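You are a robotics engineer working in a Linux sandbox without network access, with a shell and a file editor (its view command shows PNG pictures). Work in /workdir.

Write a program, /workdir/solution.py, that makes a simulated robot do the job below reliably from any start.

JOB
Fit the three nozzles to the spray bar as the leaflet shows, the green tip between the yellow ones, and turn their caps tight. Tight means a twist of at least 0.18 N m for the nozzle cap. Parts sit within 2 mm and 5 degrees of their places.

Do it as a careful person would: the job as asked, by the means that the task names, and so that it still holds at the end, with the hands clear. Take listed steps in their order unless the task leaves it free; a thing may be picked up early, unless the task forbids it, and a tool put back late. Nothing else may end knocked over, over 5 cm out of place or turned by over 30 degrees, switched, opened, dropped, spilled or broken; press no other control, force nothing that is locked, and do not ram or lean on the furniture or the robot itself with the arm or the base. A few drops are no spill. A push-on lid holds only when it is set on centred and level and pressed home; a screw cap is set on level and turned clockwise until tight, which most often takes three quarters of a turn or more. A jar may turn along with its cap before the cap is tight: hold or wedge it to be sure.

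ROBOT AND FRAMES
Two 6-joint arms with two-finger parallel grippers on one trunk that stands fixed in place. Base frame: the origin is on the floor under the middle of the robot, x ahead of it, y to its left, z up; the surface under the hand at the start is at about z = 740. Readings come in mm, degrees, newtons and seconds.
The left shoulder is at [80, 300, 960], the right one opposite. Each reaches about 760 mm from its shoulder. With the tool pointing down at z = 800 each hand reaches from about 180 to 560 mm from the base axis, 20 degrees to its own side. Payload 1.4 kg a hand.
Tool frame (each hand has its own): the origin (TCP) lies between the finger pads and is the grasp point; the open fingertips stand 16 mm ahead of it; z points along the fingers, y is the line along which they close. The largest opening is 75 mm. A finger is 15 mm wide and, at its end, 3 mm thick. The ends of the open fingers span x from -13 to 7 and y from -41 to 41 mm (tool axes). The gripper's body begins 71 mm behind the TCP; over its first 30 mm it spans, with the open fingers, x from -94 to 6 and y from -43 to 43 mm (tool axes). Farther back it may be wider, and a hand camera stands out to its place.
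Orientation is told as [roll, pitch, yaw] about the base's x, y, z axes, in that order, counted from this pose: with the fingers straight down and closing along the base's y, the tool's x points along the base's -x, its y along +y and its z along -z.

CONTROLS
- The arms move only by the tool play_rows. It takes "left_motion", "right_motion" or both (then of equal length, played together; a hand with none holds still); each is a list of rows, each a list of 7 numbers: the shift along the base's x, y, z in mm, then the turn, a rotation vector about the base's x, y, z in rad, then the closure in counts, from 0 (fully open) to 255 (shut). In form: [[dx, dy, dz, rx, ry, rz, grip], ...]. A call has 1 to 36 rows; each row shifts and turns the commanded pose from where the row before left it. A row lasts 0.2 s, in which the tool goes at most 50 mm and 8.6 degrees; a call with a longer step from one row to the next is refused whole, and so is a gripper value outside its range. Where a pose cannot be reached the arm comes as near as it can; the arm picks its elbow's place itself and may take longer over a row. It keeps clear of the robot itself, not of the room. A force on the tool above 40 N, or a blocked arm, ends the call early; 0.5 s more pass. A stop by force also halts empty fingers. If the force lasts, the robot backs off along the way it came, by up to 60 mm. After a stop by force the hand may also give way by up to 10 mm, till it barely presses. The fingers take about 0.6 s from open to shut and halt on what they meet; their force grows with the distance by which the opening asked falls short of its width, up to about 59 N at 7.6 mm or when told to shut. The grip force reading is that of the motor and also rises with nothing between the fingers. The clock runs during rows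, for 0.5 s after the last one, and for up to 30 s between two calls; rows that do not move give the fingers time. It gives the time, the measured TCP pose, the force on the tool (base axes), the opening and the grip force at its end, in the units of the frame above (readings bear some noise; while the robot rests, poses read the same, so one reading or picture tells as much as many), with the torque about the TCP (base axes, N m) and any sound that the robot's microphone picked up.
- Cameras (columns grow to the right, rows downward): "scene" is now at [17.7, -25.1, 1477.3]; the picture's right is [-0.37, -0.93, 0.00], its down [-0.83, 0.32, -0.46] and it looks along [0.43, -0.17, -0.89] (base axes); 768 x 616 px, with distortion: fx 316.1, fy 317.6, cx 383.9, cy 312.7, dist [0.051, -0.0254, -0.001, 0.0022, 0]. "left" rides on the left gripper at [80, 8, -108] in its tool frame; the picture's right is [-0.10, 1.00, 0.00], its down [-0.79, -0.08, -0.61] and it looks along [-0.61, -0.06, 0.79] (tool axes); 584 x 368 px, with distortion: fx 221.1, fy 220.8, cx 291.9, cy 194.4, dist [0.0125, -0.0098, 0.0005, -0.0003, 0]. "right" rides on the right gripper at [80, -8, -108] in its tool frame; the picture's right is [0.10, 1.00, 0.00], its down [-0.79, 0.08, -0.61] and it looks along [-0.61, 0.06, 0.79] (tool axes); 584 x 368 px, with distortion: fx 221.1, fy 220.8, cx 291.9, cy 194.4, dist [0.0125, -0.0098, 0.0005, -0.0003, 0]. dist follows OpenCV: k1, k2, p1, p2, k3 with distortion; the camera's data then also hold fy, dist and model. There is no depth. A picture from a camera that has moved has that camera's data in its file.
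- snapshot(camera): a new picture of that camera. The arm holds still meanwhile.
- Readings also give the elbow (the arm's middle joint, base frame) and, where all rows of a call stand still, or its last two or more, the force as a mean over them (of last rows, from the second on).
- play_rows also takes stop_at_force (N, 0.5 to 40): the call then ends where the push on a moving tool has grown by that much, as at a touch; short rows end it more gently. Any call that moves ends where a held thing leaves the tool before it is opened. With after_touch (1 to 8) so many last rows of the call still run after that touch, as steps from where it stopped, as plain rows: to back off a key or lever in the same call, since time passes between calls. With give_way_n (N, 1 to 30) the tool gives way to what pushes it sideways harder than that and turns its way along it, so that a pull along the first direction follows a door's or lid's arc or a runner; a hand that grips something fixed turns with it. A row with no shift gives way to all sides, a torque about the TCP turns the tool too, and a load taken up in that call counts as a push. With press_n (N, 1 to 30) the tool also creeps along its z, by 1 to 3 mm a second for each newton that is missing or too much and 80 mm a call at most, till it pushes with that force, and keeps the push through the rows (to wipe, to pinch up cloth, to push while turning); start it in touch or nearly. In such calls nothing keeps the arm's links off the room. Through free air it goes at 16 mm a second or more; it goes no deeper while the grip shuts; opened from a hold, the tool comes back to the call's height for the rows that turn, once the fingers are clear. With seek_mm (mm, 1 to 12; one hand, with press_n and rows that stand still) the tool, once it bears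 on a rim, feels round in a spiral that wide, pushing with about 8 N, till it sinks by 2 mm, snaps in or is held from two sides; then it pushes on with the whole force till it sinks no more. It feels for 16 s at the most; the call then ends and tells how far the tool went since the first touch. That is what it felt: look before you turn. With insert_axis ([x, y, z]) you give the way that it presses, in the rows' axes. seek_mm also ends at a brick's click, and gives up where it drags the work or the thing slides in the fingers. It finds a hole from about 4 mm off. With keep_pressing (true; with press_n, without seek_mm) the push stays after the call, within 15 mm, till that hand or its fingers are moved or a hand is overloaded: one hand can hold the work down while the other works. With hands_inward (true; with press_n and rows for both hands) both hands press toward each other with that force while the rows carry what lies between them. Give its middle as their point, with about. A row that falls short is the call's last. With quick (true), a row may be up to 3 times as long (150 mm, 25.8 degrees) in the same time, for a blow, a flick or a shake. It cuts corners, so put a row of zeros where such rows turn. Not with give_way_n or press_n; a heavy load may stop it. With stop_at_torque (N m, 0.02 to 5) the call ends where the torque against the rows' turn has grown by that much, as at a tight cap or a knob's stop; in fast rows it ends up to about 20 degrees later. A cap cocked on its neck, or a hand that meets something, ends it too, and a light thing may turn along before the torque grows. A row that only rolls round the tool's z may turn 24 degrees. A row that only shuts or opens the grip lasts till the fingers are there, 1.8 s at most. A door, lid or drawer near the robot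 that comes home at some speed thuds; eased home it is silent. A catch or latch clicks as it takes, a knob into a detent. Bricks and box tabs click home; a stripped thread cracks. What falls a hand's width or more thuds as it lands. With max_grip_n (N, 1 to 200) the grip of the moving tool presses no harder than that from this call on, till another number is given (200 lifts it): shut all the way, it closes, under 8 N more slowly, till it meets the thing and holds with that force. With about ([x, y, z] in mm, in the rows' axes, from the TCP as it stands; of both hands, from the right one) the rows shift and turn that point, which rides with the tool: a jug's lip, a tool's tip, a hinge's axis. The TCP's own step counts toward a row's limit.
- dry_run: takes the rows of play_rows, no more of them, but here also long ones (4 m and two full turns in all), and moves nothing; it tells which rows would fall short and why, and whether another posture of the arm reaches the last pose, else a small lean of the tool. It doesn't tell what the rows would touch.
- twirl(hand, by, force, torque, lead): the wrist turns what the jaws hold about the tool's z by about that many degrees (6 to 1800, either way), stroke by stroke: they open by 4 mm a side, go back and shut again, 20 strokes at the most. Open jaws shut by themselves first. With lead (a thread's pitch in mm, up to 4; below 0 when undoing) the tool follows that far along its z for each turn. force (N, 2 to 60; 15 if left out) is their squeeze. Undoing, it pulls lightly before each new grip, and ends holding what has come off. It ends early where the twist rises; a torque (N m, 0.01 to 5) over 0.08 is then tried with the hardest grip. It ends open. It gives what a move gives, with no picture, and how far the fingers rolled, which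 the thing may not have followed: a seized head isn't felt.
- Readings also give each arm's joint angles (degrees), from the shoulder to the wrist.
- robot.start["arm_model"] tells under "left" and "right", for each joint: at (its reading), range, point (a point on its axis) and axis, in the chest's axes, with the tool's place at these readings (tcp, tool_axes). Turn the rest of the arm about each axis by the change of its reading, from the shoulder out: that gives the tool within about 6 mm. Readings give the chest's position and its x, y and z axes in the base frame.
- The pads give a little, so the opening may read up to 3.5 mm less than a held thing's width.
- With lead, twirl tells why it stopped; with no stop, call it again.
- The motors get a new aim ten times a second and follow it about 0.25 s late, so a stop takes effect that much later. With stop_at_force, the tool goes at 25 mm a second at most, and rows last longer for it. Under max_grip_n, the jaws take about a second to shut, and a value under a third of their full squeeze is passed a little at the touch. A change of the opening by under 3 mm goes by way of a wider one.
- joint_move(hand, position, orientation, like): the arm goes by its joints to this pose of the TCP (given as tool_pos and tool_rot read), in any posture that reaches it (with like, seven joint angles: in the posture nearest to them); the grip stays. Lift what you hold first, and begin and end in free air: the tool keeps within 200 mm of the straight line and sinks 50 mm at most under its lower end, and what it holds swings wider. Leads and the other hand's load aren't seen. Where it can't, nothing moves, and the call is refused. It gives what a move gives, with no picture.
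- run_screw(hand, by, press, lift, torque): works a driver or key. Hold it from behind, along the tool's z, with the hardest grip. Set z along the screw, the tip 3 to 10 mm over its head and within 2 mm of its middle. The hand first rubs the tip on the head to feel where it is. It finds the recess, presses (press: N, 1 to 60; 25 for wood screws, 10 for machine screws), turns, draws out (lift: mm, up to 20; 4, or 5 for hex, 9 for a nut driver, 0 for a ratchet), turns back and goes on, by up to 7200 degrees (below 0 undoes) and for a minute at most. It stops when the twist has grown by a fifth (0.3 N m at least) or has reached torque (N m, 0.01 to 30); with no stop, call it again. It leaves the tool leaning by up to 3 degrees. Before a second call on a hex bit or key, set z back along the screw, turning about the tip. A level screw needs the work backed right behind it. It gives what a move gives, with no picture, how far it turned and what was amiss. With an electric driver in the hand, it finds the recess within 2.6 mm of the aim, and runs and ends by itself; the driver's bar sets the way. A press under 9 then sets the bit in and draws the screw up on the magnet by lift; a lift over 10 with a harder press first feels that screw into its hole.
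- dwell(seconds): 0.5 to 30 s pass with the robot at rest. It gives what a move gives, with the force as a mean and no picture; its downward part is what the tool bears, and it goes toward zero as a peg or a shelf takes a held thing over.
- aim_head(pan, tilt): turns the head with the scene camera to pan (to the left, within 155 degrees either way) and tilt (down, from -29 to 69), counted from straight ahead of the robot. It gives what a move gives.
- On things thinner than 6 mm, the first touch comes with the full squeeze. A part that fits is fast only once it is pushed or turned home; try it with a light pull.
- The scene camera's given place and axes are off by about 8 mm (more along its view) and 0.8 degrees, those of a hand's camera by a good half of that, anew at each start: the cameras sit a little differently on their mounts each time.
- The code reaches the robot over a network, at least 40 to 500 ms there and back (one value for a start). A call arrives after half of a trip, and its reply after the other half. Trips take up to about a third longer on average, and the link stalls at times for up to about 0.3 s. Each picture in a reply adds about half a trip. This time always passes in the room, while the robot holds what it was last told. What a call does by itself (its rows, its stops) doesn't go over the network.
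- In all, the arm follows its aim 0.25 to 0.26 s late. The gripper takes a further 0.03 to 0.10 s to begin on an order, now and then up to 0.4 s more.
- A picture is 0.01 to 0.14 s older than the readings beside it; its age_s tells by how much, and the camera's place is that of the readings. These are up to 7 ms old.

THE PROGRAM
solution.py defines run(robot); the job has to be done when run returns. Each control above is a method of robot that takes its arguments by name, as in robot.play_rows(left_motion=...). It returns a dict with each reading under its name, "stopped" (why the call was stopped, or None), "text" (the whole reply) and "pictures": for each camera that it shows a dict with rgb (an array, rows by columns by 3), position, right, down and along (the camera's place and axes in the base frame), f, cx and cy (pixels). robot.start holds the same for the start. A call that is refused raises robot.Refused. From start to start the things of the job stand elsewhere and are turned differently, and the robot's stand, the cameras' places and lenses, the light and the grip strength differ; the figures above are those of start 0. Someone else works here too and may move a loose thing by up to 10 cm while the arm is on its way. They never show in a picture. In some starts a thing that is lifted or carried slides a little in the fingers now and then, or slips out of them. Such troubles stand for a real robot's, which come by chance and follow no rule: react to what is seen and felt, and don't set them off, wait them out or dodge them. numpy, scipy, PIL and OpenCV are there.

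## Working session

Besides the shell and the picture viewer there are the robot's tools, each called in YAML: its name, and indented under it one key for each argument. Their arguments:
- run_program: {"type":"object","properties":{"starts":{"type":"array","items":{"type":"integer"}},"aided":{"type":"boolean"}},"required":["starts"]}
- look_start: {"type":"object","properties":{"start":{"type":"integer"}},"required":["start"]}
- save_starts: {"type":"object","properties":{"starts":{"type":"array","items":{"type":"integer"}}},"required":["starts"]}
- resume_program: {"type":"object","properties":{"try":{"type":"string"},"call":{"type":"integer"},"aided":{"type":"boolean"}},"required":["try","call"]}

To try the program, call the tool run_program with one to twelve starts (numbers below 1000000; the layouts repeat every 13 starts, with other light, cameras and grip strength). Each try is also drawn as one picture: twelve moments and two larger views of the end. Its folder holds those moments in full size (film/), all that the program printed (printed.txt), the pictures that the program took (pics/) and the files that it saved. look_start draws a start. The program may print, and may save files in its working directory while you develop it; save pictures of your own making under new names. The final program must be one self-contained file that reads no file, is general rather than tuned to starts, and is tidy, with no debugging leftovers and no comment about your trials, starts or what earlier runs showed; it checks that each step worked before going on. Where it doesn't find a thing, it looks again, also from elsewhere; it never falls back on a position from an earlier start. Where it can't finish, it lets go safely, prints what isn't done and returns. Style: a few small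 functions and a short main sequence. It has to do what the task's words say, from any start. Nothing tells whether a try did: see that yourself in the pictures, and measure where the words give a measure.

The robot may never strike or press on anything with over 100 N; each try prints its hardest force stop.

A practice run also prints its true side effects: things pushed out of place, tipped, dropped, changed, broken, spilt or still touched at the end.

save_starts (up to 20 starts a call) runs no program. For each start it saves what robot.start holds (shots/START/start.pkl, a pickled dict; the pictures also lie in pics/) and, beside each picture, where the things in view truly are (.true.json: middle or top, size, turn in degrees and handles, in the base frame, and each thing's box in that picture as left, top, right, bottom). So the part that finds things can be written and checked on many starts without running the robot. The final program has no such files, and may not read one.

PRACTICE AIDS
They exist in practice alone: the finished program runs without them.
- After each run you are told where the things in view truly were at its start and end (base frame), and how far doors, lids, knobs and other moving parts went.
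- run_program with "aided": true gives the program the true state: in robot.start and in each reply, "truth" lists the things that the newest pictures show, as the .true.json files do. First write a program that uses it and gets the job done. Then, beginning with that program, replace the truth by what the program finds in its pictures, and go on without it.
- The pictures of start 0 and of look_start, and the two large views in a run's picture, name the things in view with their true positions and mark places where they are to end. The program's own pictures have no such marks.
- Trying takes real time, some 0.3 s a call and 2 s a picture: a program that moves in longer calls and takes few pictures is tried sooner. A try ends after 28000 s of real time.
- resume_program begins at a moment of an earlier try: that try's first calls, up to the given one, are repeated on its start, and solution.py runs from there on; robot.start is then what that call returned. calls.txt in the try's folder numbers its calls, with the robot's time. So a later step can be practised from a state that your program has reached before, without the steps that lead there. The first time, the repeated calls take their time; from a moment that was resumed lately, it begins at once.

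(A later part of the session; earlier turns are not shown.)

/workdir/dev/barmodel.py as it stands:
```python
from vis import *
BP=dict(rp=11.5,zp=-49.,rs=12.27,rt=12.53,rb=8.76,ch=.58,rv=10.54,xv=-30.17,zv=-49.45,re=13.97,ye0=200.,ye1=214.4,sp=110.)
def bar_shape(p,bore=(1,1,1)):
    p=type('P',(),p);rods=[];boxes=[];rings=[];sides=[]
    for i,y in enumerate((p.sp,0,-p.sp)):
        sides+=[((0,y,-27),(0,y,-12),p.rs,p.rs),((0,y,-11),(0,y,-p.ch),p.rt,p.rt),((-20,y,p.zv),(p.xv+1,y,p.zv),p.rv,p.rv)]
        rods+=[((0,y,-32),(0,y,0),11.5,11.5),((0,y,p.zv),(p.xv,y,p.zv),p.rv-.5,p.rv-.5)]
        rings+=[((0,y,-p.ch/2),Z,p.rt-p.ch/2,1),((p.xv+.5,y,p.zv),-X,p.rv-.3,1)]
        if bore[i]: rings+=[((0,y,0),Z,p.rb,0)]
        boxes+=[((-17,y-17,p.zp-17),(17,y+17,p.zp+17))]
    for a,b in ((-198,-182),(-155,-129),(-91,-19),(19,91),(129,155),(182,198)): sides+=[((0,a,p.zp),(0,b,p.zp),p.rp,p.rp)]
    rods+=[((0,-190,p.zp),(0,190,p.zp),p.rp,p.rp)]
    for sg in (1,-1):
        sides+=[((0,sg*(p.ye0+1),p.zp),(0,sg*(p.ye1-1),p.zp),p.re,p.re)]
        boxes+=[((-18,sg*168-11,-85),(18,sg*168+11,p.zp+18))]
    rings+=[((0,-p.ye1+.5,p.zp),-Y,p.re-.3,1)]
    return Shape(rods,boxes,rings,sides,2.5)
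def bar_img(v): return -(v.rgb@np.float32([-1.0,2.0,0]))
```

```bash
cd /workdir && ls -la . dev runs && cat dev/core.py
```

```text
.:
total 7380
drwxr-xr-x  7 agent agent    4096 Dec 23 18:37 .
drwxr-xr-x 22 root  root     4096 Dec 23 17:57 ..
drwxr-xr-x  3 agent agent    4096 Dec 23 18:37 dev
-rw-r--r--  1 agent agent 2249721 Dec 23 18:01 m0.png
-rw-r--r--  1 agent agent 2515332 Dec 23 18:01 m1.png
-rw-r--r--  1 agent agent 2323397 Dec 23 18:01 m2.png
drwxr-xr-x  2 agent agent    4096 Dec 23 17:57 pics
drwxr-xr-x 11 agent agent    4096 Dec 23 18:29 runs
drwxr-xr-x 15 agent agent    4096 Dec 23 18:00 shots
-rw-r--r--  1 agent agent    2121 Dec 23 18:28 solution.py
drwxr-xr-x  3 agent agent    4096 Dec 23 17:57 start0
-rw-r--r--  1 agent agent  420979 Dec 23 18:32 z.png

dev:
total 341952
drwxr-xr-x 3 agent agent      4096 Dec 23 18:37 .
drwxr-xr-x 7 agent agent      4096 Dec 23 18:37 ..
-rw-r--r-- 1 agent agent       457 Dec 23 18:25 M0.pkl
drwxr-xr-x 2 agent agent      4096 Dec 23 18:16 __pycache__
-rw-r--r-- 1 agent agent       746 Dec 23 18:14 an1.py
-rw-r--r-- 1 agent agent      1451 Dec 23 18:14 an2.py
-rw-r--r-- 1 agent agent       755 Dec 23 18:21 an3.py
-rw-r--r-- 1 agent agent       424 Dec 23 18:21 an4.py
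-rw-r--r-- 1 agent agent       717 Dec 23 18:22 an5.py
-rw-r--r-- 1 agent agent      1817 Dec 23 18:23 an6.py
-rw-r--r-- 1 agent agent      2282 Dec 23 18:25 an7.py
-rw-r--r-- 1 agent agent      3038 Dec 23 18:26 an8.py
-rw-r--r-- 1 agent agent       853 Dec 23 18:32 an9.py
-rw-r--r-- 1 agent agent      1148 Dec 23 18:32 barmodel.py
-rw-r--r-- 1 agent agent 212788657 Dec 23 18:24 barviews.pkl
-rw-r--r-- 1 agent agent      1390 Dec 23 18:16 base.py
-rw-r--r-- 1 agent agent     26469 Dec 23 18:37 core.py
-rw-r--r-- 1 agent agent       976 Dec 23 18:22 data.py
-rw-r--r-- 1 agent agent       468 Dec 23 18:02 geo.py
-rw-r--r-- 1 agent agent      1698 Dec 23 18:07 kin.py
-rw-r--r-- 1 agent agent       758 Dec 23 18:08 log.py
-rw-r--r-- 1 agent agent       789 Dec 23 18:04 mont.py
-rw-r--r-- 1 agent agent      1061 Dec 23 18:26 parts.py
-rw-r--r-- 1 agent agent 137219427 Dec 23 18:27 partviews.pkl
-rw-r--r-- 1 agent agent         0 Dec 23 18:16 quiet.txt
-rw-r--r-- 1 agent agent       654 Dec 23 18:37 t1.py
-rw-r--r-- 1 agent agent       613 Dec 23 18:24 tips.pkl
-rw-r--r-- 1 agent agent      2360 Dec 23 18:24 tips.py
-rw-r--r-- 1 agent agent      8497 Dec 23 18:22 vis.py

runs:
total 44
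drwxr-xr-x 11 agent agent 4096 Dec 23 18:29 .
drwxr-xr-x  7 agent agent 4096 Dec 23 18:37 ..
drwxr-xr-x  3 agent agent 4096 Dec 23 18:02 002_start10
drwxr-xr-x  4 agent agent 4096 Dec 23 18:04 003_start10
drwxr-xr-x  4 agent agent 4096 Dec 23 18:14 004_start10
drwxr-xr-x  4 agent agent 4096 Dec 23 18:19 005_start0
drwxr-xr-x  4 agent agent 4096 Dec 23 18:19 005_start10
drwxr-xr-x  4 agent agent 4096 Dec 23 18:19 005_start7
drwxr-xr-x  4 agent agent 4096 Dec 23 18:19 005_start8
drwxr-xr-x  4 agent agent 4096 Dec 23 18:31 006_start10
drwxr-xr-x  4 agent agent 4096 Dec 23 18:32 006_start7
"""Fit strainers, tips and caps to the spray bar and turn the caps tight.

Lengths are in mm and angles in radians unless a name says degrees. Poses are 4 x 4 matrices.
The arms' readings are off by several degrees, so both arms are calibrated against the bar with
their own cameras, and every grasp and insertion is guided by outlines fitted to the pictures.
"""
import itertools

import cv2
import numpy as np
from scipy.spatial.transform import Rotation

X, Y, Z = np.eye(3)
DEG = np.pi / 180
DOWN = np.diag([-1.0, 1.0, -1.0])      # the tool's axes with the fingers straight down
TABLE = 740.0
SOCKET_TOP = TABLE + 87.0
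SOCKET_Y = (110.0, 0.0, -110.0)        # along the bar, from its middle socket


class Trouble(Exception):
    """A step did not work out; the caller looks again and retries."""


# ---------------------------------------------------------------- geometry

def unit(v):
    return v / np.maximum(np.linalg.norm(v, axis=-1, keepdims=True), 1e-12)


def rot(vector):
    return Rotation.from_rotvec(vector).as_matrix()


def rotvec(R):
    return Rotation.from_matrix(R).as_rotvec()


def frame(p=(0, 0, 0), R=np.eye(3)):
    p, R = np.asarray(p, float), np.asarray(R, float)
    T = np.zeros(np.broadcast_shapes(p.shape[:-1], R.shape[:-2]) + (4, 4))
    T[..., :3, :3], T[..., :3, 3], T[..., 3, 3] = R, p, 1
    return T


def inv(T):
    return np.linalg.inv(T)


def apply(T, points):
    return np.asarray(points, float) @ T[:3, :3].T + T[:3, 3]


def shifted(T, by):
    return frame(T[..., :3, 3] + by, T[..., :3, :3])


def turned(T, vector, about):
    R = rot(vector)
    return frame(about + R @ (T[:3, 3] - about), R @ T[:3, :3])


def nudged(T, step):
    return frame(T[:3, 3] + step[:3], rot(step[3:]) @ T[:3, :3])


def gap(T, T0):
    """The step that nudges T0 onto T."""
    return np.r_[T[:3, 3] - T0[:3, 3], rotvec(T[:3, :3] @ T0[:3, :3].T)]


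def swing(a, b):
    """The shortest turn that takes direction a to direction b."""
    a, b = unit(np.asarray(a, float)), unit(np.asarray(b, float))
    axis = np.cross(a, b)
    if np.linalg.norm(axis) < 1e-6:
        axis = np.cross(a, X if abs(a[0]) < 0.9 else Y)
    return unit(axis) * np.arccos(np.clip(a @ b, -1, 1))


def lever(arm):
    """Carries a small step (shift, turn) of a body to its point `arm` away."""
    A = np.eye(6)
    A[:3, 3:] = np.cross(np.eye(3), arm).T
    return A


def spread(mm, degrees):
    return np.diag(np.r_[np.broadcast_to(mm, 3), np.broadcast_to(degrees, 3) * DEG] ** 2)


def heading(yaw, tilt):
    """The tool's axes when it faces along yaw with its fingers tilted forward from straight down."""
    yaw, tilt = np.broadcast_arrays(yaw, tilt)
    return Rotation.from_euler("yz", np.stack([-tilt, yaw], -1)).as_matrix() @ DOWN


def tilt_of(tool):
    return np.arctan2(-tool[2, 0], -tool[2, 2])


def yaw_of(tool):
    return np.arctan2(-tool[0, 1], tool[1, 1])


# ---------------------------------------------------------------- shapes and their outlines

class Shape:
    """A solid made of rods (start, end, radius at each) and boxes (low, high corner).

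    Its outline consists of the rods' flanks and of rims (centre, axis, radius); spots are
    circles on its surface, bounded by +1 (the shape's colour inside) or -1 (outside).
    """

    def __init__(self, flanks, rims=(), spots=(), rods=(), boxes=(), pitch=1.3):
        self.flanks = [(np.array(a, float), np.array(b, float), ra, rb) for a, b, ra, rb in flanks]
        self.rods = self.flanks + [(np.array(a, float), np.array(b, float), r, r) for a, b, r in rods]
        self.boxes, self.pitch = np.array(boxes, float), pitch
        circles = []
        for centre, axis, radius, *sign in list(rims) + list(spots):
            count = int(np.clip(6.3 * radius / pitch, 16, 44))
            out = rot(np.outer(np.arange(count) * 2 * np.pi / count, axis)) @ unit(np.cross(axis, (1, 2, 3)))
            circles.append(np.c_[centre + radius * out, out, np.tile(np.r_[axis, sum(sign)], (count, 1))])
        self.circles = np.vstack(circles)

    def crossed(self, points, eye, behind=False, shrink=0.35):
        """Whether the solid lies between each point and the eye (or anywhere on that line)."""
        way, first = eye - points, -np.inf if behind else 0.0
        hit = np.zeros(len(points), bool)

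        def slab(origin, step, low, high):
            step = np.where(np.abs(step) < 1e-9, 1e-9, step)
            return np.sort([(low - origin) / step, (high - origin) / step], axis=0)

        for a, b, ra, rb in self.rods:
            length, axis = np.linalg.norm(b - a), unit(b - a)
            height, climb = (points - a) @ axis, way @ axis
            o, d = points - a - np.outer(height, axis), way - np.outer(climb, axis)
            A, B = (d * d).sum(1) + 1e-9, (o * d).sum(1)
            square = B * B - A * ((o * o).sum(1) - (min(ra, rb) - shrink) ** 2)
            root = np.sqrt(np.maximum(square, 0))
            enter, leave = slab(height, climb, shrink, length - shrink)
            enter, leave = np.maximum(enter, (-B - root) / A), np.minimum(leave, (-B + root) / A)
            hit |= (square > 0) & (np.maximum(enter, first) < np.minimum(leave, 1))
        for low, high in self.boxes:
            enter, leave = slab(points, way, low, high)
            hit |= np.maximum(enter.max(1), first) < np.minimum(leave.min(1), 1)
        return hit

    def outline(self, eye):
        """Points, tangents and outward directions of the edges that are seen from the eye."""
        P, out, axis, sign = np.split(self.circles, [3, 6, 9], axis=1)
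        face, flank, spot = ((eye - P) * axis).sum(1) > 0, ((eye - P) * out).sum(1) > 0, sign[:, 0] != 0
        edges = np.c_[P, np.cross(axis, out), np.where(sign != 0, out * sign, out + axis)]
        spots, edges = edges[spot & face], [edges[~spot & (face != flank)]]
        for a, b, ra, rb in self.flanks:
            length, axis = np.linalg.norm(b - a), unit(b - a)
            height = (eye - a) @ axis
            radial = eye - a - height * axis
            cosine = (ra + (rb - ra) * height / length) / max(np.linalg.norm(radial), 1e-6)
            count = int(np.clip(length / self.pitch, 2, 22))
            for side in (1, -1) if abs(cosine) < 0.98 else ():
                out = cosine * unit(radial) + side * np.sqrt(1 - cosine ** 2) * np.cross(axis, unit(radial))
                p0, p1 = a + ra * out, b + rb * out
                along = (np.arange(count)[:, None] + 0.5) / count
                edges.append(np.c_[p0 + along * (p1 - p0), np.tile(np.r_[unit(p1 - p0), out], (count, 1))])
        edges = np.vstack(edges)
        edges = edges[~self.crossed(edges[:, :3] + 0.3 * edges[:, 6:], eye, behind=True)]
        return np.split(np.vstack([edges, spots[~self.crossed(spots[:, :3], eye)]]), 3, axis=1)


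def bar_shape(open_sockets=(True, True, True)):
    """The spray bar; its origin is the middle of the centre socket's mouth."""
    flanks = [((0, a, -49), (0, b, -49), 11.5, 11.5)
              for a, b in ((-198, -182), (-155, -129), (-91, -19), (19, 91), (129, 155), (182, 198))]
    flanks += [((0, 201 * s, -49), (0, 213.4 * s, -49), 14, 14) for s in (1, -1)]
    boxes = [((-18, y - 11, -87), (18, y + 11, -31)) for y in (168, -168)]
    rims, spots, rods = [((0, -213.9, -49), -Y, 13.7)], [], [((0, -200, -49), (0, 200, -49), 11.5)]
    for y, is_open in zip(SOCKET_Y, open_sockets):
        flanks += [((0, y, -29), (0, y, -12), 12.27, 12.27), ((0, y, -11), (0, y, -0.6), 12.53, 12.53),
                   ((-18, y, -49.45), (-29.2, y, -49.45), 10.54, 10.54)]
        rods += [((0, y, -34), (0, y, 0), 11.5), ((0, y, -49.45), (-30.2, y, -49.45), 10)]
        rims += [((0, y, -0.3), Z, 12.24), ((-29.7, y, -49.45), -X, 10.24)]
        spots += [((0, y, 0), Z, 8.76, 1)] * is_open
        boxes += [((-15, y - 16, -64), (15, y + 16, -33))]
    return Shape(flanks, rims, spots, rods, boxes, pitch=2.5)


def lathe(*pieces, spots=()):
    """A part turned about z from pieces (low, high, radius at each); its origin is its foot."""
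    rims = [(h * Z, s * Z, r) for low, high, r0, r1 in pieces for h, s, r in ((low, -1, r0), (high, 1, r1))]
    return Shape([(low * Z, high * Z, r0, r1) for low, high, r0, r1 in pieces], rims, spots)


class Kind:
    """A kind of part: its shape, the tint that makes it stand out, and how it is held and seated."""

    def __init__(self, name, shape, tint, height, radius, pinch, width, seat):
        self.name, self.shape, self.tint = name, shape, np.float32(tint)
        self.height, self.radius = height, radius
        self.pinch, self.width = pinch, width      # the height at which it is pinched, and its width there
        self.seat = seat                           # its foot's height over the socket's mouth when fitted


TIP_SHAPE = lathe((0, 4.3, 8.4, 8.4), (4.3, 17, 6.4, 5.9), (17, 18.8, 5.9, 4.7))
STRAINER = Kind("blue strainer", lathe((0, 25, 6.2, 6.2), (25, 26.6, 8.5, 8.5), spots=[(26.6 * Z, Z, 3.9, -1)]),
                (0, -1, 1), 26.6, 8.5, 25.5, 17.0, -31.0)
YELLOW = Kind("yellow tip", TIP_SHAPE, (0, 1, -1), 18.8, 8.5, 13.0, 12.4, -4.5)
GREEN = Kind("green tip", TIP_SHAPE, (0, 1, -1), 18.8, 8.5, 13.0, 12.4, -4.5)
CAP = Kind("cap", lathe((0, 14.7, 17.1, 17.0)), (1, -1, 0), 15.0, 17.0, 8.5, 34.0, -10.0)
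BAR_TINT = np.float32([1, -2, 0])


# ---------------------------------------------------------------- pictures

class View:
    """A picture with the pose of its camera and a mask of what the gripper hides."""

    def __init__(self, picture):
        self.rgb = picture["rgb"].astype(np.float32)
        axes = np.array([picture["right"], picture["down"], picture["along"]]).T
        self.pose = frame(picture["position"], rot(rotvec(axes)))
        self.focal = np.array([picture["f"], picture.get("fy", picture["f"])])
        self.centre = np.array([picture["cx"], picture["cy"]])
        self.dist = np.array(picture.get("dist", np.zeros(5)), float)
        self.hidden = np.zeros(self.rgb.shape[:2], bool)

    @property
    def eye(self):
        return self.pose[:3, 3]

    def local(self, points):
        return (points - self.eye) @ self.pose[:3, :3]

    def project(self, points):
        Q = self.local(points)
        x, y = np.moveaxis(np.clip(Q[..., :2] / np.maximum(Q[..., 2:], 1e-3), -1.8, 1.8), -1, 0)
        r = x * x + y * y
        k1, k2, p1, p2, k3 = self.dist
        gain = 1 + r * (k1 + r * (k2 + r * k3))
        return self.centre + self.focal * np.stack([x * gain + 2 * p1 * x * y + p2 * (r + 2 * x * x),
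                                                    y * gain + 2 * p2 * x * y + p1 * (r + 2 * y * y)], -1)

    def rays(self, pixels):
        K = np.array([[self.focal[0], 0, self.centre[0]], [0, self.focal[1], self.centre[1]], [0, 0, 1]])
< truncated lines 317-332 >
...      return cv2.remap(image, uv.reshape(len(uv), -1, 2), None, cv2.INTER_LINEAR).reshape(
            uv.shape[:-1] + image.shape[2:])

    def cover(self, hulls, grow):
        """Marks the convex hulls of these sets of points as hidden."""
        mask = np.zeros(self.hidden.shape, np.uint8)
        for points in hulls:
            points = points[self.local(points)[:, 2] > 5]
            if len(points):
                cv2.fillConvexPoly(mask, cv2.convexHull(self.project(points).round().astype(np.int32)), 1)
        self.hidden |= cv2.dilate(mask, np.ones((2 * grow + 1,) * 2, np.uint8)) > 0


def seen_outline(view, shape, pose, others=()):
    """The visible outline's points in the room, their pixels and their outward normals there."""
    P, tangent, out = shape.outline(apply(inv(pose), view.eye))
    P = apply(pose, P)
    seen = view.sees(P)
    for other, at in others:
        seen &= ~other.crossed(apply(inv(at), P), apply(inv(at), view.eye), shrink=-1.0)
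    P, tangent, out = P[seen], tangent[seen] @ pose[:3, :3].T, out[seen] @ pose[:3, :3].T
    uv = view.project(P)
    normal = unit((view.project(P + 0.1 * tangent) - uv)[:, ::-1] * [1, -1])
    return P, uv, normal * np.sign(((view.project(P + 0.1 * out) - uv) * normal).sum(1))[:, None]


def find_edges(image, uv, normal, reach):
    """How far along each normal the image falls most steeply, and how clear that edge is (0 to 1)."""
    steps = np.arange(-reach - 2, reach + 2.01, 0.5)
    grid, across = uv[:, None] + steps[:, None] * normal[:, None], normal[:, None, ::-1] * [1, -1]
    profile = sum(cv2.remap(image, (grid + k * across).astype(np.float32), None, cv2.INTER_CUBIC,
                            borderMode=cv2.BORDER_REPLICATE) for k in (-0.8, 0, 0.8)) / 3
    taps = np.arange(-2, 2.01, 0.5)
    taps = -taps * np.exp(-taps ** 2 / 1.28)
    fall = cv2.filter2D(profile, -1, np.float32([taps / taps[taps > 0].sum()]))[:, 3:-3]
    before, here, after, steps = fall[:, :-2], fall[:, 1:-1], fall[:, 2:], steps[4:-4]
    merit = ((here >= before) & (here > after)) * np.sqrt(np.maximum(here, 0)) * np.exp(-0.5 * (steps / reach) ** 2)
    best = np.arange(len(uv)), merit.argmax(1)
    a, b, c = before[best], here[best], after[best]
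    offset = steps[best[1]] + 0.5 * np.clip(0.5 * (a - c) / np.minimum(a - 2 * b + c, -1e-6), -1, 1)
    return offset, np.clip(b / 8 - 0.5, 0, 1) * (merit[best] > 0)


class Fit:
    """A fitted pose, its covariance, and how much of the outline met an edge (a count, a share)."""

    def __init__(self, pose, cov, met=0.0, share=0.0):
        self.pose, self.cov, self.met, self.share = pose, cov, met, share


def fit_outline(shape, tint, views, prior, cov, start=None, others=(), reaches=(6, 4, 3, 2, 2)):
    """Moves the shape until its outline lies on the edges in all views.

    Blur makes outlines look a little wider or narrower, so each view has that as an unknown too.
    """
    pose, size = prior if start is None else start, 6 + len(views)
    images = [view.rgb @ tint for view in views]
    weight = np.eye(size) / 0.3 ** 2
    weight[:6, :6] = np.linalg.inv(cov)
    for reach in reaches:
        rows = []
        for k, (view, image) in enumerate(zip(views, images)):
            P, uv, normal = seen_outline(view, shape, pose, others)
            if len(P):
                Q = view.local(P)
                m = normal * view.focal / Q[:, 2:]
                push = np.c_[m, -(m * Q[:, :2]).sum(1) / Q[:, 2]] @ view.pose[:3, :3].T
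                rows.append(np.c_[push, np.cross(P - pose[:3, 3], push), np.tile(np.eye(len(views))[k], (len(P), 1)),
                                  np.transpose(find_edges(image, uv, normal, reach))])
        if not rows:
            return Fit(prior, cov)
        rows = np.vstack(rows)
        J, offset, clear = rows[:, :-2], rows[:, -2], rows[:, -1]
        pull, step = weight @ np.r_[gap(pose, prior), np.zeros(len(views))], np.zeros(size)
        for scale in np.maximum(reach / np.array([2, 3, 3]), 0.7):
            w = clear / (1 + ((offset - J @ step) / scale) ** 2) ** 2 / max(reach / 3, 0.8) ** 2
            H = J.T @ (J * w[:, None]) + weight
            step = np.linalg.solve(H, J.T @ (w * offset) - pull)
        pose = nudged(pose, step[:6])
    met = clear * (np.abs(offset - J @ step) < 0.9)
    return Fit(pose, np.linalg.inv(H)[:6, :6], met.sum(), met.mean())


def search_outline(shape, tint, view, prior, cov, span, ranges=(1.0,), others=()):
    """Like fit_outline, for a shape that may lie up to `span` pixels from where it is expected."""
    image = cv2.GaussianBlur(view.rgb @ tint, (0, 0), 1.5)
    slope = np.array(np.gradient(image))[::-1]
    slope = np.pad(slope / (np.hypot(*slope) + 4) * ~view.hidden, ((0, 0), (span, span), (span, span)))
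    guesses = []
    for scale in ranges:
        pose = shifted(prior, (prior[:3, 3] - view.eye) * (scale - 1))
        _, uv, normal = seen_outline(view, shape, pose, others)
        votes = np.zeros((2 * span + 1,) * 2)
        for (u, v), n in zip(uv.round().astype(int), normal):
            patch = slope[:, v:v + 2 * span + 1, u:u + 2 * span + 1]
            votes += np.maximum(-n[0] * patch[0] - n[1] * patch[1], 0) ** 3
        for _ in range(3 if len(uv) else 0):
            v, u = np.unravel_index(votes.argmax(), votes.shape)
            turn = swing(*view.rays([uv.mean(0), uv.mean(0) + (u - span, v - span)]))
            guesses.append((votes[v, u], turned(pose, turn, view.eye)))
            votes[max(v - 5, 0):v + 6, max(u - 5, 0):u + 6] = 0
    guesses = sorted(guesses, key=lambda guess: -guess[0])[:1 + len(ranges)]
    fits = [fit_outline(shape, tint, [view], prior, cov, start, others, (8, 6, 4, 3, 2, 2)) for _, start in guesses]
    return max(fits, key=lambda fit: fit.met, default=Fit(prior, cov))


def find_fingertips(view, guesses):
    """The pixels of the two dark fingers' ends, near the guessed ones."""
    green = cv2.GaussianBlur(view.rgb[..., 1], (0, 0), 0.6)
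    up = unit((guesses[1] - guesses[0])[::-1] * [1, -1])
    up, ends = -up * np.sign(up[1]), []
    for guess in guesses:
        u, v = (guess - (26, 24)).round().astype(int)
        patch = cv2.resize(green[v:v + 64, u:u + 52], None, fx=8, fy=8, interpolation=cv2.INTER_CUBIC)
        dark, table = np.percentile(patch, 4), np.median(patch[:160])
        labels = cv2.connectedComponents((patch < 0.42 * dark + 0.58 * table).astype(np.uint8))[1]
        finger = np.bincount(labels[-1], minlength=2)[1:].argmax() + 1
        pixels = (np.argwhere(labels == finger)[:, ::-1] + 0.5) / 8 - 0.5 + (u, v)
        if len(pixels) < 500:
            raise Trouble("a finger does not show in its camera")
        top = np.sort(pixels @ up)[-20]
        middle = pixels[pixels @ up > top - 3].mean(0)
        ends.append(middle + (top - middle @ up) * up)
    return np.array(ends)


# ---------------------------------------------------------------- the arms

FINGER_END = np.array([7.0, 1.3, 13.0])      # the corner that the hand's camera sees, with the jaws shut
JOINT_LOW = np.array([-120, -60, 14, -68, -80, -111]) * DEG
JOINT_HIGH = np.array([120, 110, 150, 96, 80, 111]) * DEG
FRICTION = np.array([0.22, 0.75, 0.3, 0.45, 0.33, 0.3]) * DEG      # how far each joint trails its command


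class Chain:
    """An arm's kinematics. The joints: swivel, shoulder, elbow, wrist pitch, wrist yaw, roll."""

    def __init__(self, start, side):
        model = start["arm_model"][side]
        points = np.array(model["point"]) + start["chest position"]
        axes = np.array(model["tool_axes"]).T
        tcp = np.array(model["tcp"]) + start["chest position"]
        wrist = points[6] + axes[:, 2] * ((points[5] - points[6]) @ axes[:, 2])
        self.base = np.r_[points[0, :2], points[1, 2]]
        self.links = np.linalg.norm(np.diff([self.base, points[1], points[3], points[4], wrist], axis=0), axis=1)
        self.wrist = (wrist - tcp) @ axes * (1, 0, 1)

    def forward(self, q):
        """The tool's poses and the points of base, shoulder, elbow, wrist pitch and wrist."""
        q = np.asarray(q, float)
        swivel, pitch = rot(q[..., :1] * Z), np.cumsum(q[..., 1:4], -1)[..., None]
        out = swivel[..., :, 0]
        steps = np.concatenate([out[..., None, :], np.sin(pitch) * out[..., None, :] + np.cos(pitch) * Z], -2)
        points = self.base + np.cumsum(np.concatenate([0 * steps[..., :1, :], steps * self.links[:, None]], -2), -2)
        R = swivel @ rot(pitch[..., 2, :] * Y) @ rot(q[..., 4:5] * X) @ rot(q[..., 5:] * Z)
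        return frame(points[..., 4, :] - R @ self.wrist, R), points

    def inverse(self, tool):
        """The joint angles for these poses, and whether each is well within reach."""
        R = tool[..., :3, :3]
        wrist = tool[..., :3, 3] + R @ self.wrist - self.base
        swivel = np.arctan2(wrist[..., 1], wrist[..., 0])
        R = rot(-swivel[..., None] * Z) @ R
        pitch = np.arctan2(R[..., 0, 2], R[..., 2, 2]) % (2 * np.pi)
        offset, upper, fore, hand = self.links
        r = np.hypot(wrist[..., 0], wrist[..., 1]) - offset - hand * np.sin(pitch)
        h = wrist[..., 2] - hand * np.cos(pitch)
        elbow = np.arccos(np.clip((r * r + h * h - upper ** 2 - fore ** 2) / (2 * upper * fore), -1, 1))
        shoulder = np.arctan2(r, h) - np.arctan2(fore * np.sin(elbow), upper + fore * np.cos(elbow))
        q = np.stack([swivel, shoulder, elbow, pitch - shoulder - elbow, np.arcsin(np.clip(-R[..., 1, 2], -1, 1)),
                      np.arctan2(R[..., 1, 0], R[..., 1, 1])], -1)
        return q, ((q > JOINT_LOW) & (q < JOINT_HIGH)).all(-1)

    def jacobian(self, q, mount=np.eye(4)):
        poses = self.forward(q + np.vstack([np.zeros(6), 1e-4 * np.eye(6)]))[0] @ mount
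        return np.array([gap(pose, poses[0]) for pose in poses[1:]]).T / 1e-4


def finger_hulls(tool, opening):
    """Points that span each finger and the gripper's body."""
    finger = np.array([(8, 0, 14), (8, 3, 14), (-2, 0, 16), (-2, 3, 16), (7, 0, -62), (7, 24, -45), (7, 32, -62),
                       (-70, 0, -71), (-70, 32, -71)]) + (0, opening / 2, 0)
    body = list(itertools.product((8, -94), (-46, 46), (-62, -100)))
    return [apply(tool, points) for points in (finger, finger * (1, -1, 1), body)]


class Arm:
    """One arm. Its `q` and `tool` are the best estimates of where it truly is."""

    def __init__(self, robot, side):
        self.robot, self.side, self.sign = robot, side, 1 if side == "left" else -1
        self.chain = Chain(robot.start, side)
        self.offsets, self.grip, self.load = np.zeros(6), 0, None
        self.take(robot.start)
        self.command = self.reading
        self.mount = inv(self.reading) @ View(robot.start["pictures"][side]).pose

    def take(self, reply):
        axes = Rotation.from_euler("xyz", reply[self.side + "_tool_rot"], degrees=True).as_matrix() @ DOWN
        self.reading, self.reply = frame(reply[self.side + "_tool_pos"], axes), reply
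        self.opening = reply[self.side + "_width"]

    @property
    def q(self):
        return self.chain.inverse(self.reading)[0] + self.offsets

    @property
    def tool(self):
        return self.chain.forward(self.q)[0]

    def play(self, commands, **options):
        """Sends the tool through these commanded poses, a row each."""
        for first in range(0, len(commands), 36):
            batch = [self.command] + list(commands[first:first + 36])
            rows = [[*map(float, gap(b, a)), self.grip] for a, b in zip(batch, batch[1:])]
            self.take(self.robot.play_rows(**{self.side + "_motion": rows}, **options))
            self.command = batch[-1]
            if self.reply["stopped"]:
                self.command = self.reading
                break
        return self.reply["stopped"]

    def follow(self, path, speed=150.0, lead=1.0, **options):
        """Goes through the joint angles of `path`, leading each joint by its friction."""
        here, track = self.q, []
        aim = self.chain.inverse(self.command)[0] + self.offsets
        for goal in path:
            step = gap(*self.chain.forward([goal, here])[0])
            size = max(np.linalg.norm(step[:3]), 280 * np.linalg.norm(step[3:]), 170 * np.abs(goal - here).max())
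            ahead = lead * FRICTION * np.clip((goal - here) / (0.15 * DEG), -1, 1)
            count = int(size / (0.2 * speed)) + 1
            track += list(np.linspace(here, goal, count + 1)[1:] + ahead)
            here = goal
        poses = [self.command]
        for q in track:
            for count in itertools.count(1):
                rows = self.chain.forward(np.linspace(aim, q, count + 1) - self.offsets)[0]
                steps = np.array([gap(b, a) for a, b in zip(rows, rows[1:])])
                if np.linalg.norm(steps[:, :3], axis=1).max() < 47 and np.linalg.norm(steps[:, 3:], axis=1).max() < 0.14:
                    break
            poses, aim = poses + list(rows[1:]), q
        return self.play(poses[1:], **options)

    def line(self, goal, start=None):
        """Joint angles along the straight line to a pose, or None if it leaves the arm's reach."""
        start = self.tool if start is None else start
        step = gap(goal, start)
        count = int(max(np.linalg.norm(step[:3]) / 20, np.linalg.norm(step[3:]) / (6 * DEG))) + 1
        q, _ = self.chain.inverse(np.array([nudged(start, step * (k + 1) / count) for k in range(count)]))
        return q if ((q > JOINT_LOW - 6 * DEG) & (q < JOINT_HIGH + 4 * DEG)).all() else None

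    def slide(self, goal, speed=60.0, **options):
        path = self.line(goal)
        if path is None:
            raise Trouble(f"the {self.side} arm does not reach")
        return self.follow(path, speed, **options)

    def jaws(self, opening, **options):
        self.grip = int(np.clip(round(255 * (1 - opening / 75)), 0, 255))
        self.play([self.command] * 2, **options)

    def look(self):
        view = View(self.robot.snapshot(camera=self.side)["pictures"][self.side])
        view.pose = self.tool @ self.mount
        view.cover(finger_hulls(self.tool, self.opening), 2)
        return view

    def find_mount(self):
        """Finds where the camera sits on the hand, from the fingertips at two openings."""
        A, b = [], []
        for opening in (75, 44):
            self.jaws(opening)
            view = self.look()
            ends = (FINGER_END + self.opening / 2 * Y) * np.array([(1, -1, 1), (1, 1, 1)])
            rays = view.rays(find_fingertips(view, view.project(apply(self.tool, ends)))) @ self.tool[:3, :3]
            A += [np.eye(3) - np.outer(ray, ray) for ray in rays]
            b += [across @ end for across, end in zip(A[-2:], ends)]
        A, b = np.vstack(A), np.concatenate(b)
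        place = np.linalg.lstsq(A, b, rcond=None)[0]
        if np.abs(A @ place - b).max() > 1.0 or np.linalg.norm(place - self.mount[:3, 3]) > 25:
            raise Trouble("the fingertips do not show clearly")
        self.mount[:3, 3] = place
```

```bash
cd /workdir && cat solution.py && cat dev/log.py dev/mont.py dev/data.py && cat shots/0/pics/*scene.true.json | head -150
```

```text
import sys;sys.path.insert(0,'/workdir/dev')
from base import *
from kin import *
from log import Logged
def run(robot):
    robot=Logged(robot)
    L=Arm(robot,'left');Rr=Arm(robot,'right');k=Kin(robot.start,'left')
    def path(qs,still=0):
        rows=[]
        for q in qs:
            p,R=k.fk(q);rows.append(list(p-L.p)+list(rotv(R@L.R.T))+[0]);L.p,L.R=p,R
        L.last=robot.play_rows(left_motion=rows+[[0]*7]*still)
    y0=[t for t in robot.start['truth'] if 'holder' in t['name']][0]['centre'][1]
    by=0 if abs(y0-357)<2 else -50
    Rr.go([250,-480,990],orient(0,0))
    L.go([480,by+120,930],orient(-20,20))
    P0=np.array([535,by+60,875.]);R0=orient(-26,35)
    L.go(P0,R0);robot.note('bar',bar=np.array([540,by,828.]))
    q0,_=k.ik(P0,R0);Jm=k.fk(q0,True)[2]
    # joint step that lowers the tip straight down while every joint slides
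    D=np.array([1.0,2.6,1.2,0,0,1.5]);D[[3,4]]=np.linalg.solve(Jm[:2][:,[3,4]],-Jm[:2]@D);print(D,Jm@D)
    rng=np.random.default_rng(0)
    for mode in ('fast','mid','slow','ease','dither'):
        for i in range(10):
            t=P0+rng.uniform(-3,3,3);q,_=k.ik(t,R0,q0)
            if mode=='dither':
                d=np.array([.3,.9,.35,.5,.5,.45])
                path([q+d*a for a in (2.5,2.5,-2,-2,1.7,1.7,-1.45,-1.45,1.25,1.25,-1.1,-1.1,1,1,-.9,-.9,0)])
            else:
                ts=dict(fast=[0],mid=[.67,.33,0],slow=np.linspace(1,0,9)[1:],ease=[.6,.3,.12,.03,0])[mode]
                path([q-D,q-D]+[q-D*a for a in ts])
            robot.note('trial',mode=mode,t=t,q=q)
            robot.snapshot(camera='left')
    robot.note('views')
    L.go([380,80,860],orient(0,0),grip=200)
    Rr.go([350,-250,950],orient(40,30))
    Rr.go([370,-10,915],orient(85,50),still=1);robot.snapshot(camera='right');robot.snapshot(camera='left')
    L.go([380,60,860],orient(0,35),still=1);robot.snapshot(camera='right');robot.snapshot(camera='left')
    L.go([400,20,850],orient(0,35),still=1);robot.snapshot(camera='right');robot.snapshot(camera='left')
    L.go([480,80,860],orient(0,35),still=1);robot.snapshot(camera='right');robot.snapshot(camera='left')
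import pickle, numpy as np
class Logged:
    """records every call with its arguments and reply"""
    def __init__(s,robot):
        s._r=robot;s.start=robot.start;s.Refused=robot.Refused;s._f=open('log.pkl','wb');s._n=0
        pickle.dump(('start',{},dict(robot.start)),s._f)
    def note(s,tag,**kw):
        pickle.dump(('note',dict(tag=tag,**kw),{}),s._f);s._f.flush()
    def __getattr__(s,name):
        f=getattr(s._r,name)
        def call(**kw):
            r=f(**kw);s._n+=1
            pickle.dump((name,kw,dict(r,n=s._n)),s._f);s._f.flush()
            return r
        return call
def load(path):
    out=[]
    with open(path,'rb') as f:
        while True:
            try: out.append(pickle.load(f))
            except EOFError: return out
import sys,glob
from PIL import Image, ImageDraw
def mont(files,out,cols=3,scale=1.0,crop=None):
    ims=[Image.open(f).convert('RGB') for f in files]
    if crop: ims=[i.crop(crop) for i in ims]
    ims=[i.resize((int(i.width*scale),int(i.height*scale)),Image.BICUBIC) for i in ims]
    w=max(i.width for i in ims);h=max(i.height for i in ims)
    W=Image.new('RGB',(w*cols,h*((len(ims)+cols-1)//cols)))
    for k,(i,f) in enumerate(zip(ims,files)):
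        ImageDraw.Draw(i).text((3,3),f.split('/')[-1],fill=(255,255,0))
        W.paste(i,((k%cols)*w,(k//cols)*h))
    W.save(out)
if __name__=='__main__':
    cols=int(sys.argv[1]);scale=float(sys.argv[2]);crop=None if sys.argv[3]=='-' else tuple(map(int,sys.argv[3].split(',')))
    mont(sys.argv[4:],'/workdir/z.png',cols,scale,crop)
from barmodel import *;from log import load;from base import pose_of
def finger_mask(v,tool,w,grow=9):
    m=np.zeros(v.hidden.shape,np.uint8)
    for sg in (1,-1):
        P=np.array([(7,w/2,16),(-5,w/2,16),(7,w/2+4,16),(7,w/2+32,-62),(7,w/2,-62),(-70,w/2,-71),(-70,w/2+32,-71)])*[1,sg,1]
        cv2.fillConvexPoly(m,cv2.convexHull(v.project(apply(tool,P)).round().astype(np.int32)),1)
    m[275:,100:490]=1
    v.hidden=cv2.dilate(m,np.ones((grow,grow),np.uint8))>0
def views(path):
    out=[];bar=None;L=load(path);last=L[0][2]
    for n,a,r in L:
        if n=='note' and a['tag']=='bar':bar=a['bar']
        if 'left_tool_pos' in r:last=r
        if n=='snapshot' and a['camera']!='scene':
            h=a['camera'];v=View(r['pictures'][h]);v.h=h;v.tool=frame(*pose_of(last,h));v.w=last[h+'_width'];v.q=np.array(last[h+'_joint angles'])[[0,1,3,4,5,6]];v.truth=r.get('truth');v.reply=last
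            finger_mask(v,v.tool,v.w,15);out.append(v)
    return out,bar,L[0][2]
{"time_s": 0.0, "things": [{"name": "blue strainer", "centre": [463.0, -225.0, 753.0], "size": [17.0, 17.0, 27.0], "yaw": 108.0, "tilt": 0, "foot_top_z": [740.0, 767.0], "box": [388, 274, 394, 284]}, {"name": "yellow nozzle tip", "centre": [541.0, 189.0, 757.0], "size": [17.0, 17.0, 19.0], "yaw": -117.0, "tilt": 0, "foot_top_z": [748.0, 767.0], "box": [230, 302, 239, 310]}, {"name": "blue strainer", "centre": [420.0, 83.0, 753.0], "size": [17.0, 17.0, 27.0], "yaw": -30.0, "tilt": 0, "foot_top_z": [740.0, 767.0], "box": [280, 326, 289, 335]}, {"name": "green nozzle tip", "centre": [564.0, 233.0, 757.0], "size": [17.0, 17.0, 19.0], "yaw": -117.0, "tilt": 0, "foot_top_z": [748.0, 767.0], "box": [211, 300, 219, 308]}, {"name": "blue strainer", "centre": [509.0, -155.0, 753.0], "size": [17.0, 17.0, 27.0], "yaw": 126.0, "tilt": 0, "foot_top_z": [740.0, 767.0], "box": [359, 269, 365, 279]}, {"name": "yellow nozzle tip", "centre": [492.0, 7.0, 749.0], "size": [17.0, 17.0, 19.0], "yaw": 126.0, "tilt": 0, "foot_top_z": [740.0, 759.0], "box": [305, 296, 311, 304]}, {"name": "nozzle cap", "centre": [429.0, -500.0, 748.0], "size": [34.0, 34.0, 15.0], "yaw": 152.0, "tilt": 0, "foot_top_z": [740.0, 755.0], "box": [479, 256, 484, 265]}, {"name": "nozzle cap", "centre": [443.0, -436.0, 748.0], "size": [34.0, 34.0, 15.0], "yaw": -113.0, "tilt": 0, "foot_top_z": [740.0, 755.0], "box": [456, 257, 470, 269]}, {"name": "nozzle cap", "centre": [619.0, -462.0, 748.0], "size": [34.0, 34.0, 15.0], "yaw": -97.0, "tilt": 0, "foot_top_z": [740.0, 755.0], "box": [437, 212, 450, 223]}, {"name": "nozzle parts holder", "centre": [570.0, 174.0, 749.0], "size": [150.0, 120.0, 18.0], "yaw": -117.0, "tilt": 0, "foot_top_z": [740.0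, 758.0], "box": [204, 276, 272, 320]}]}
```

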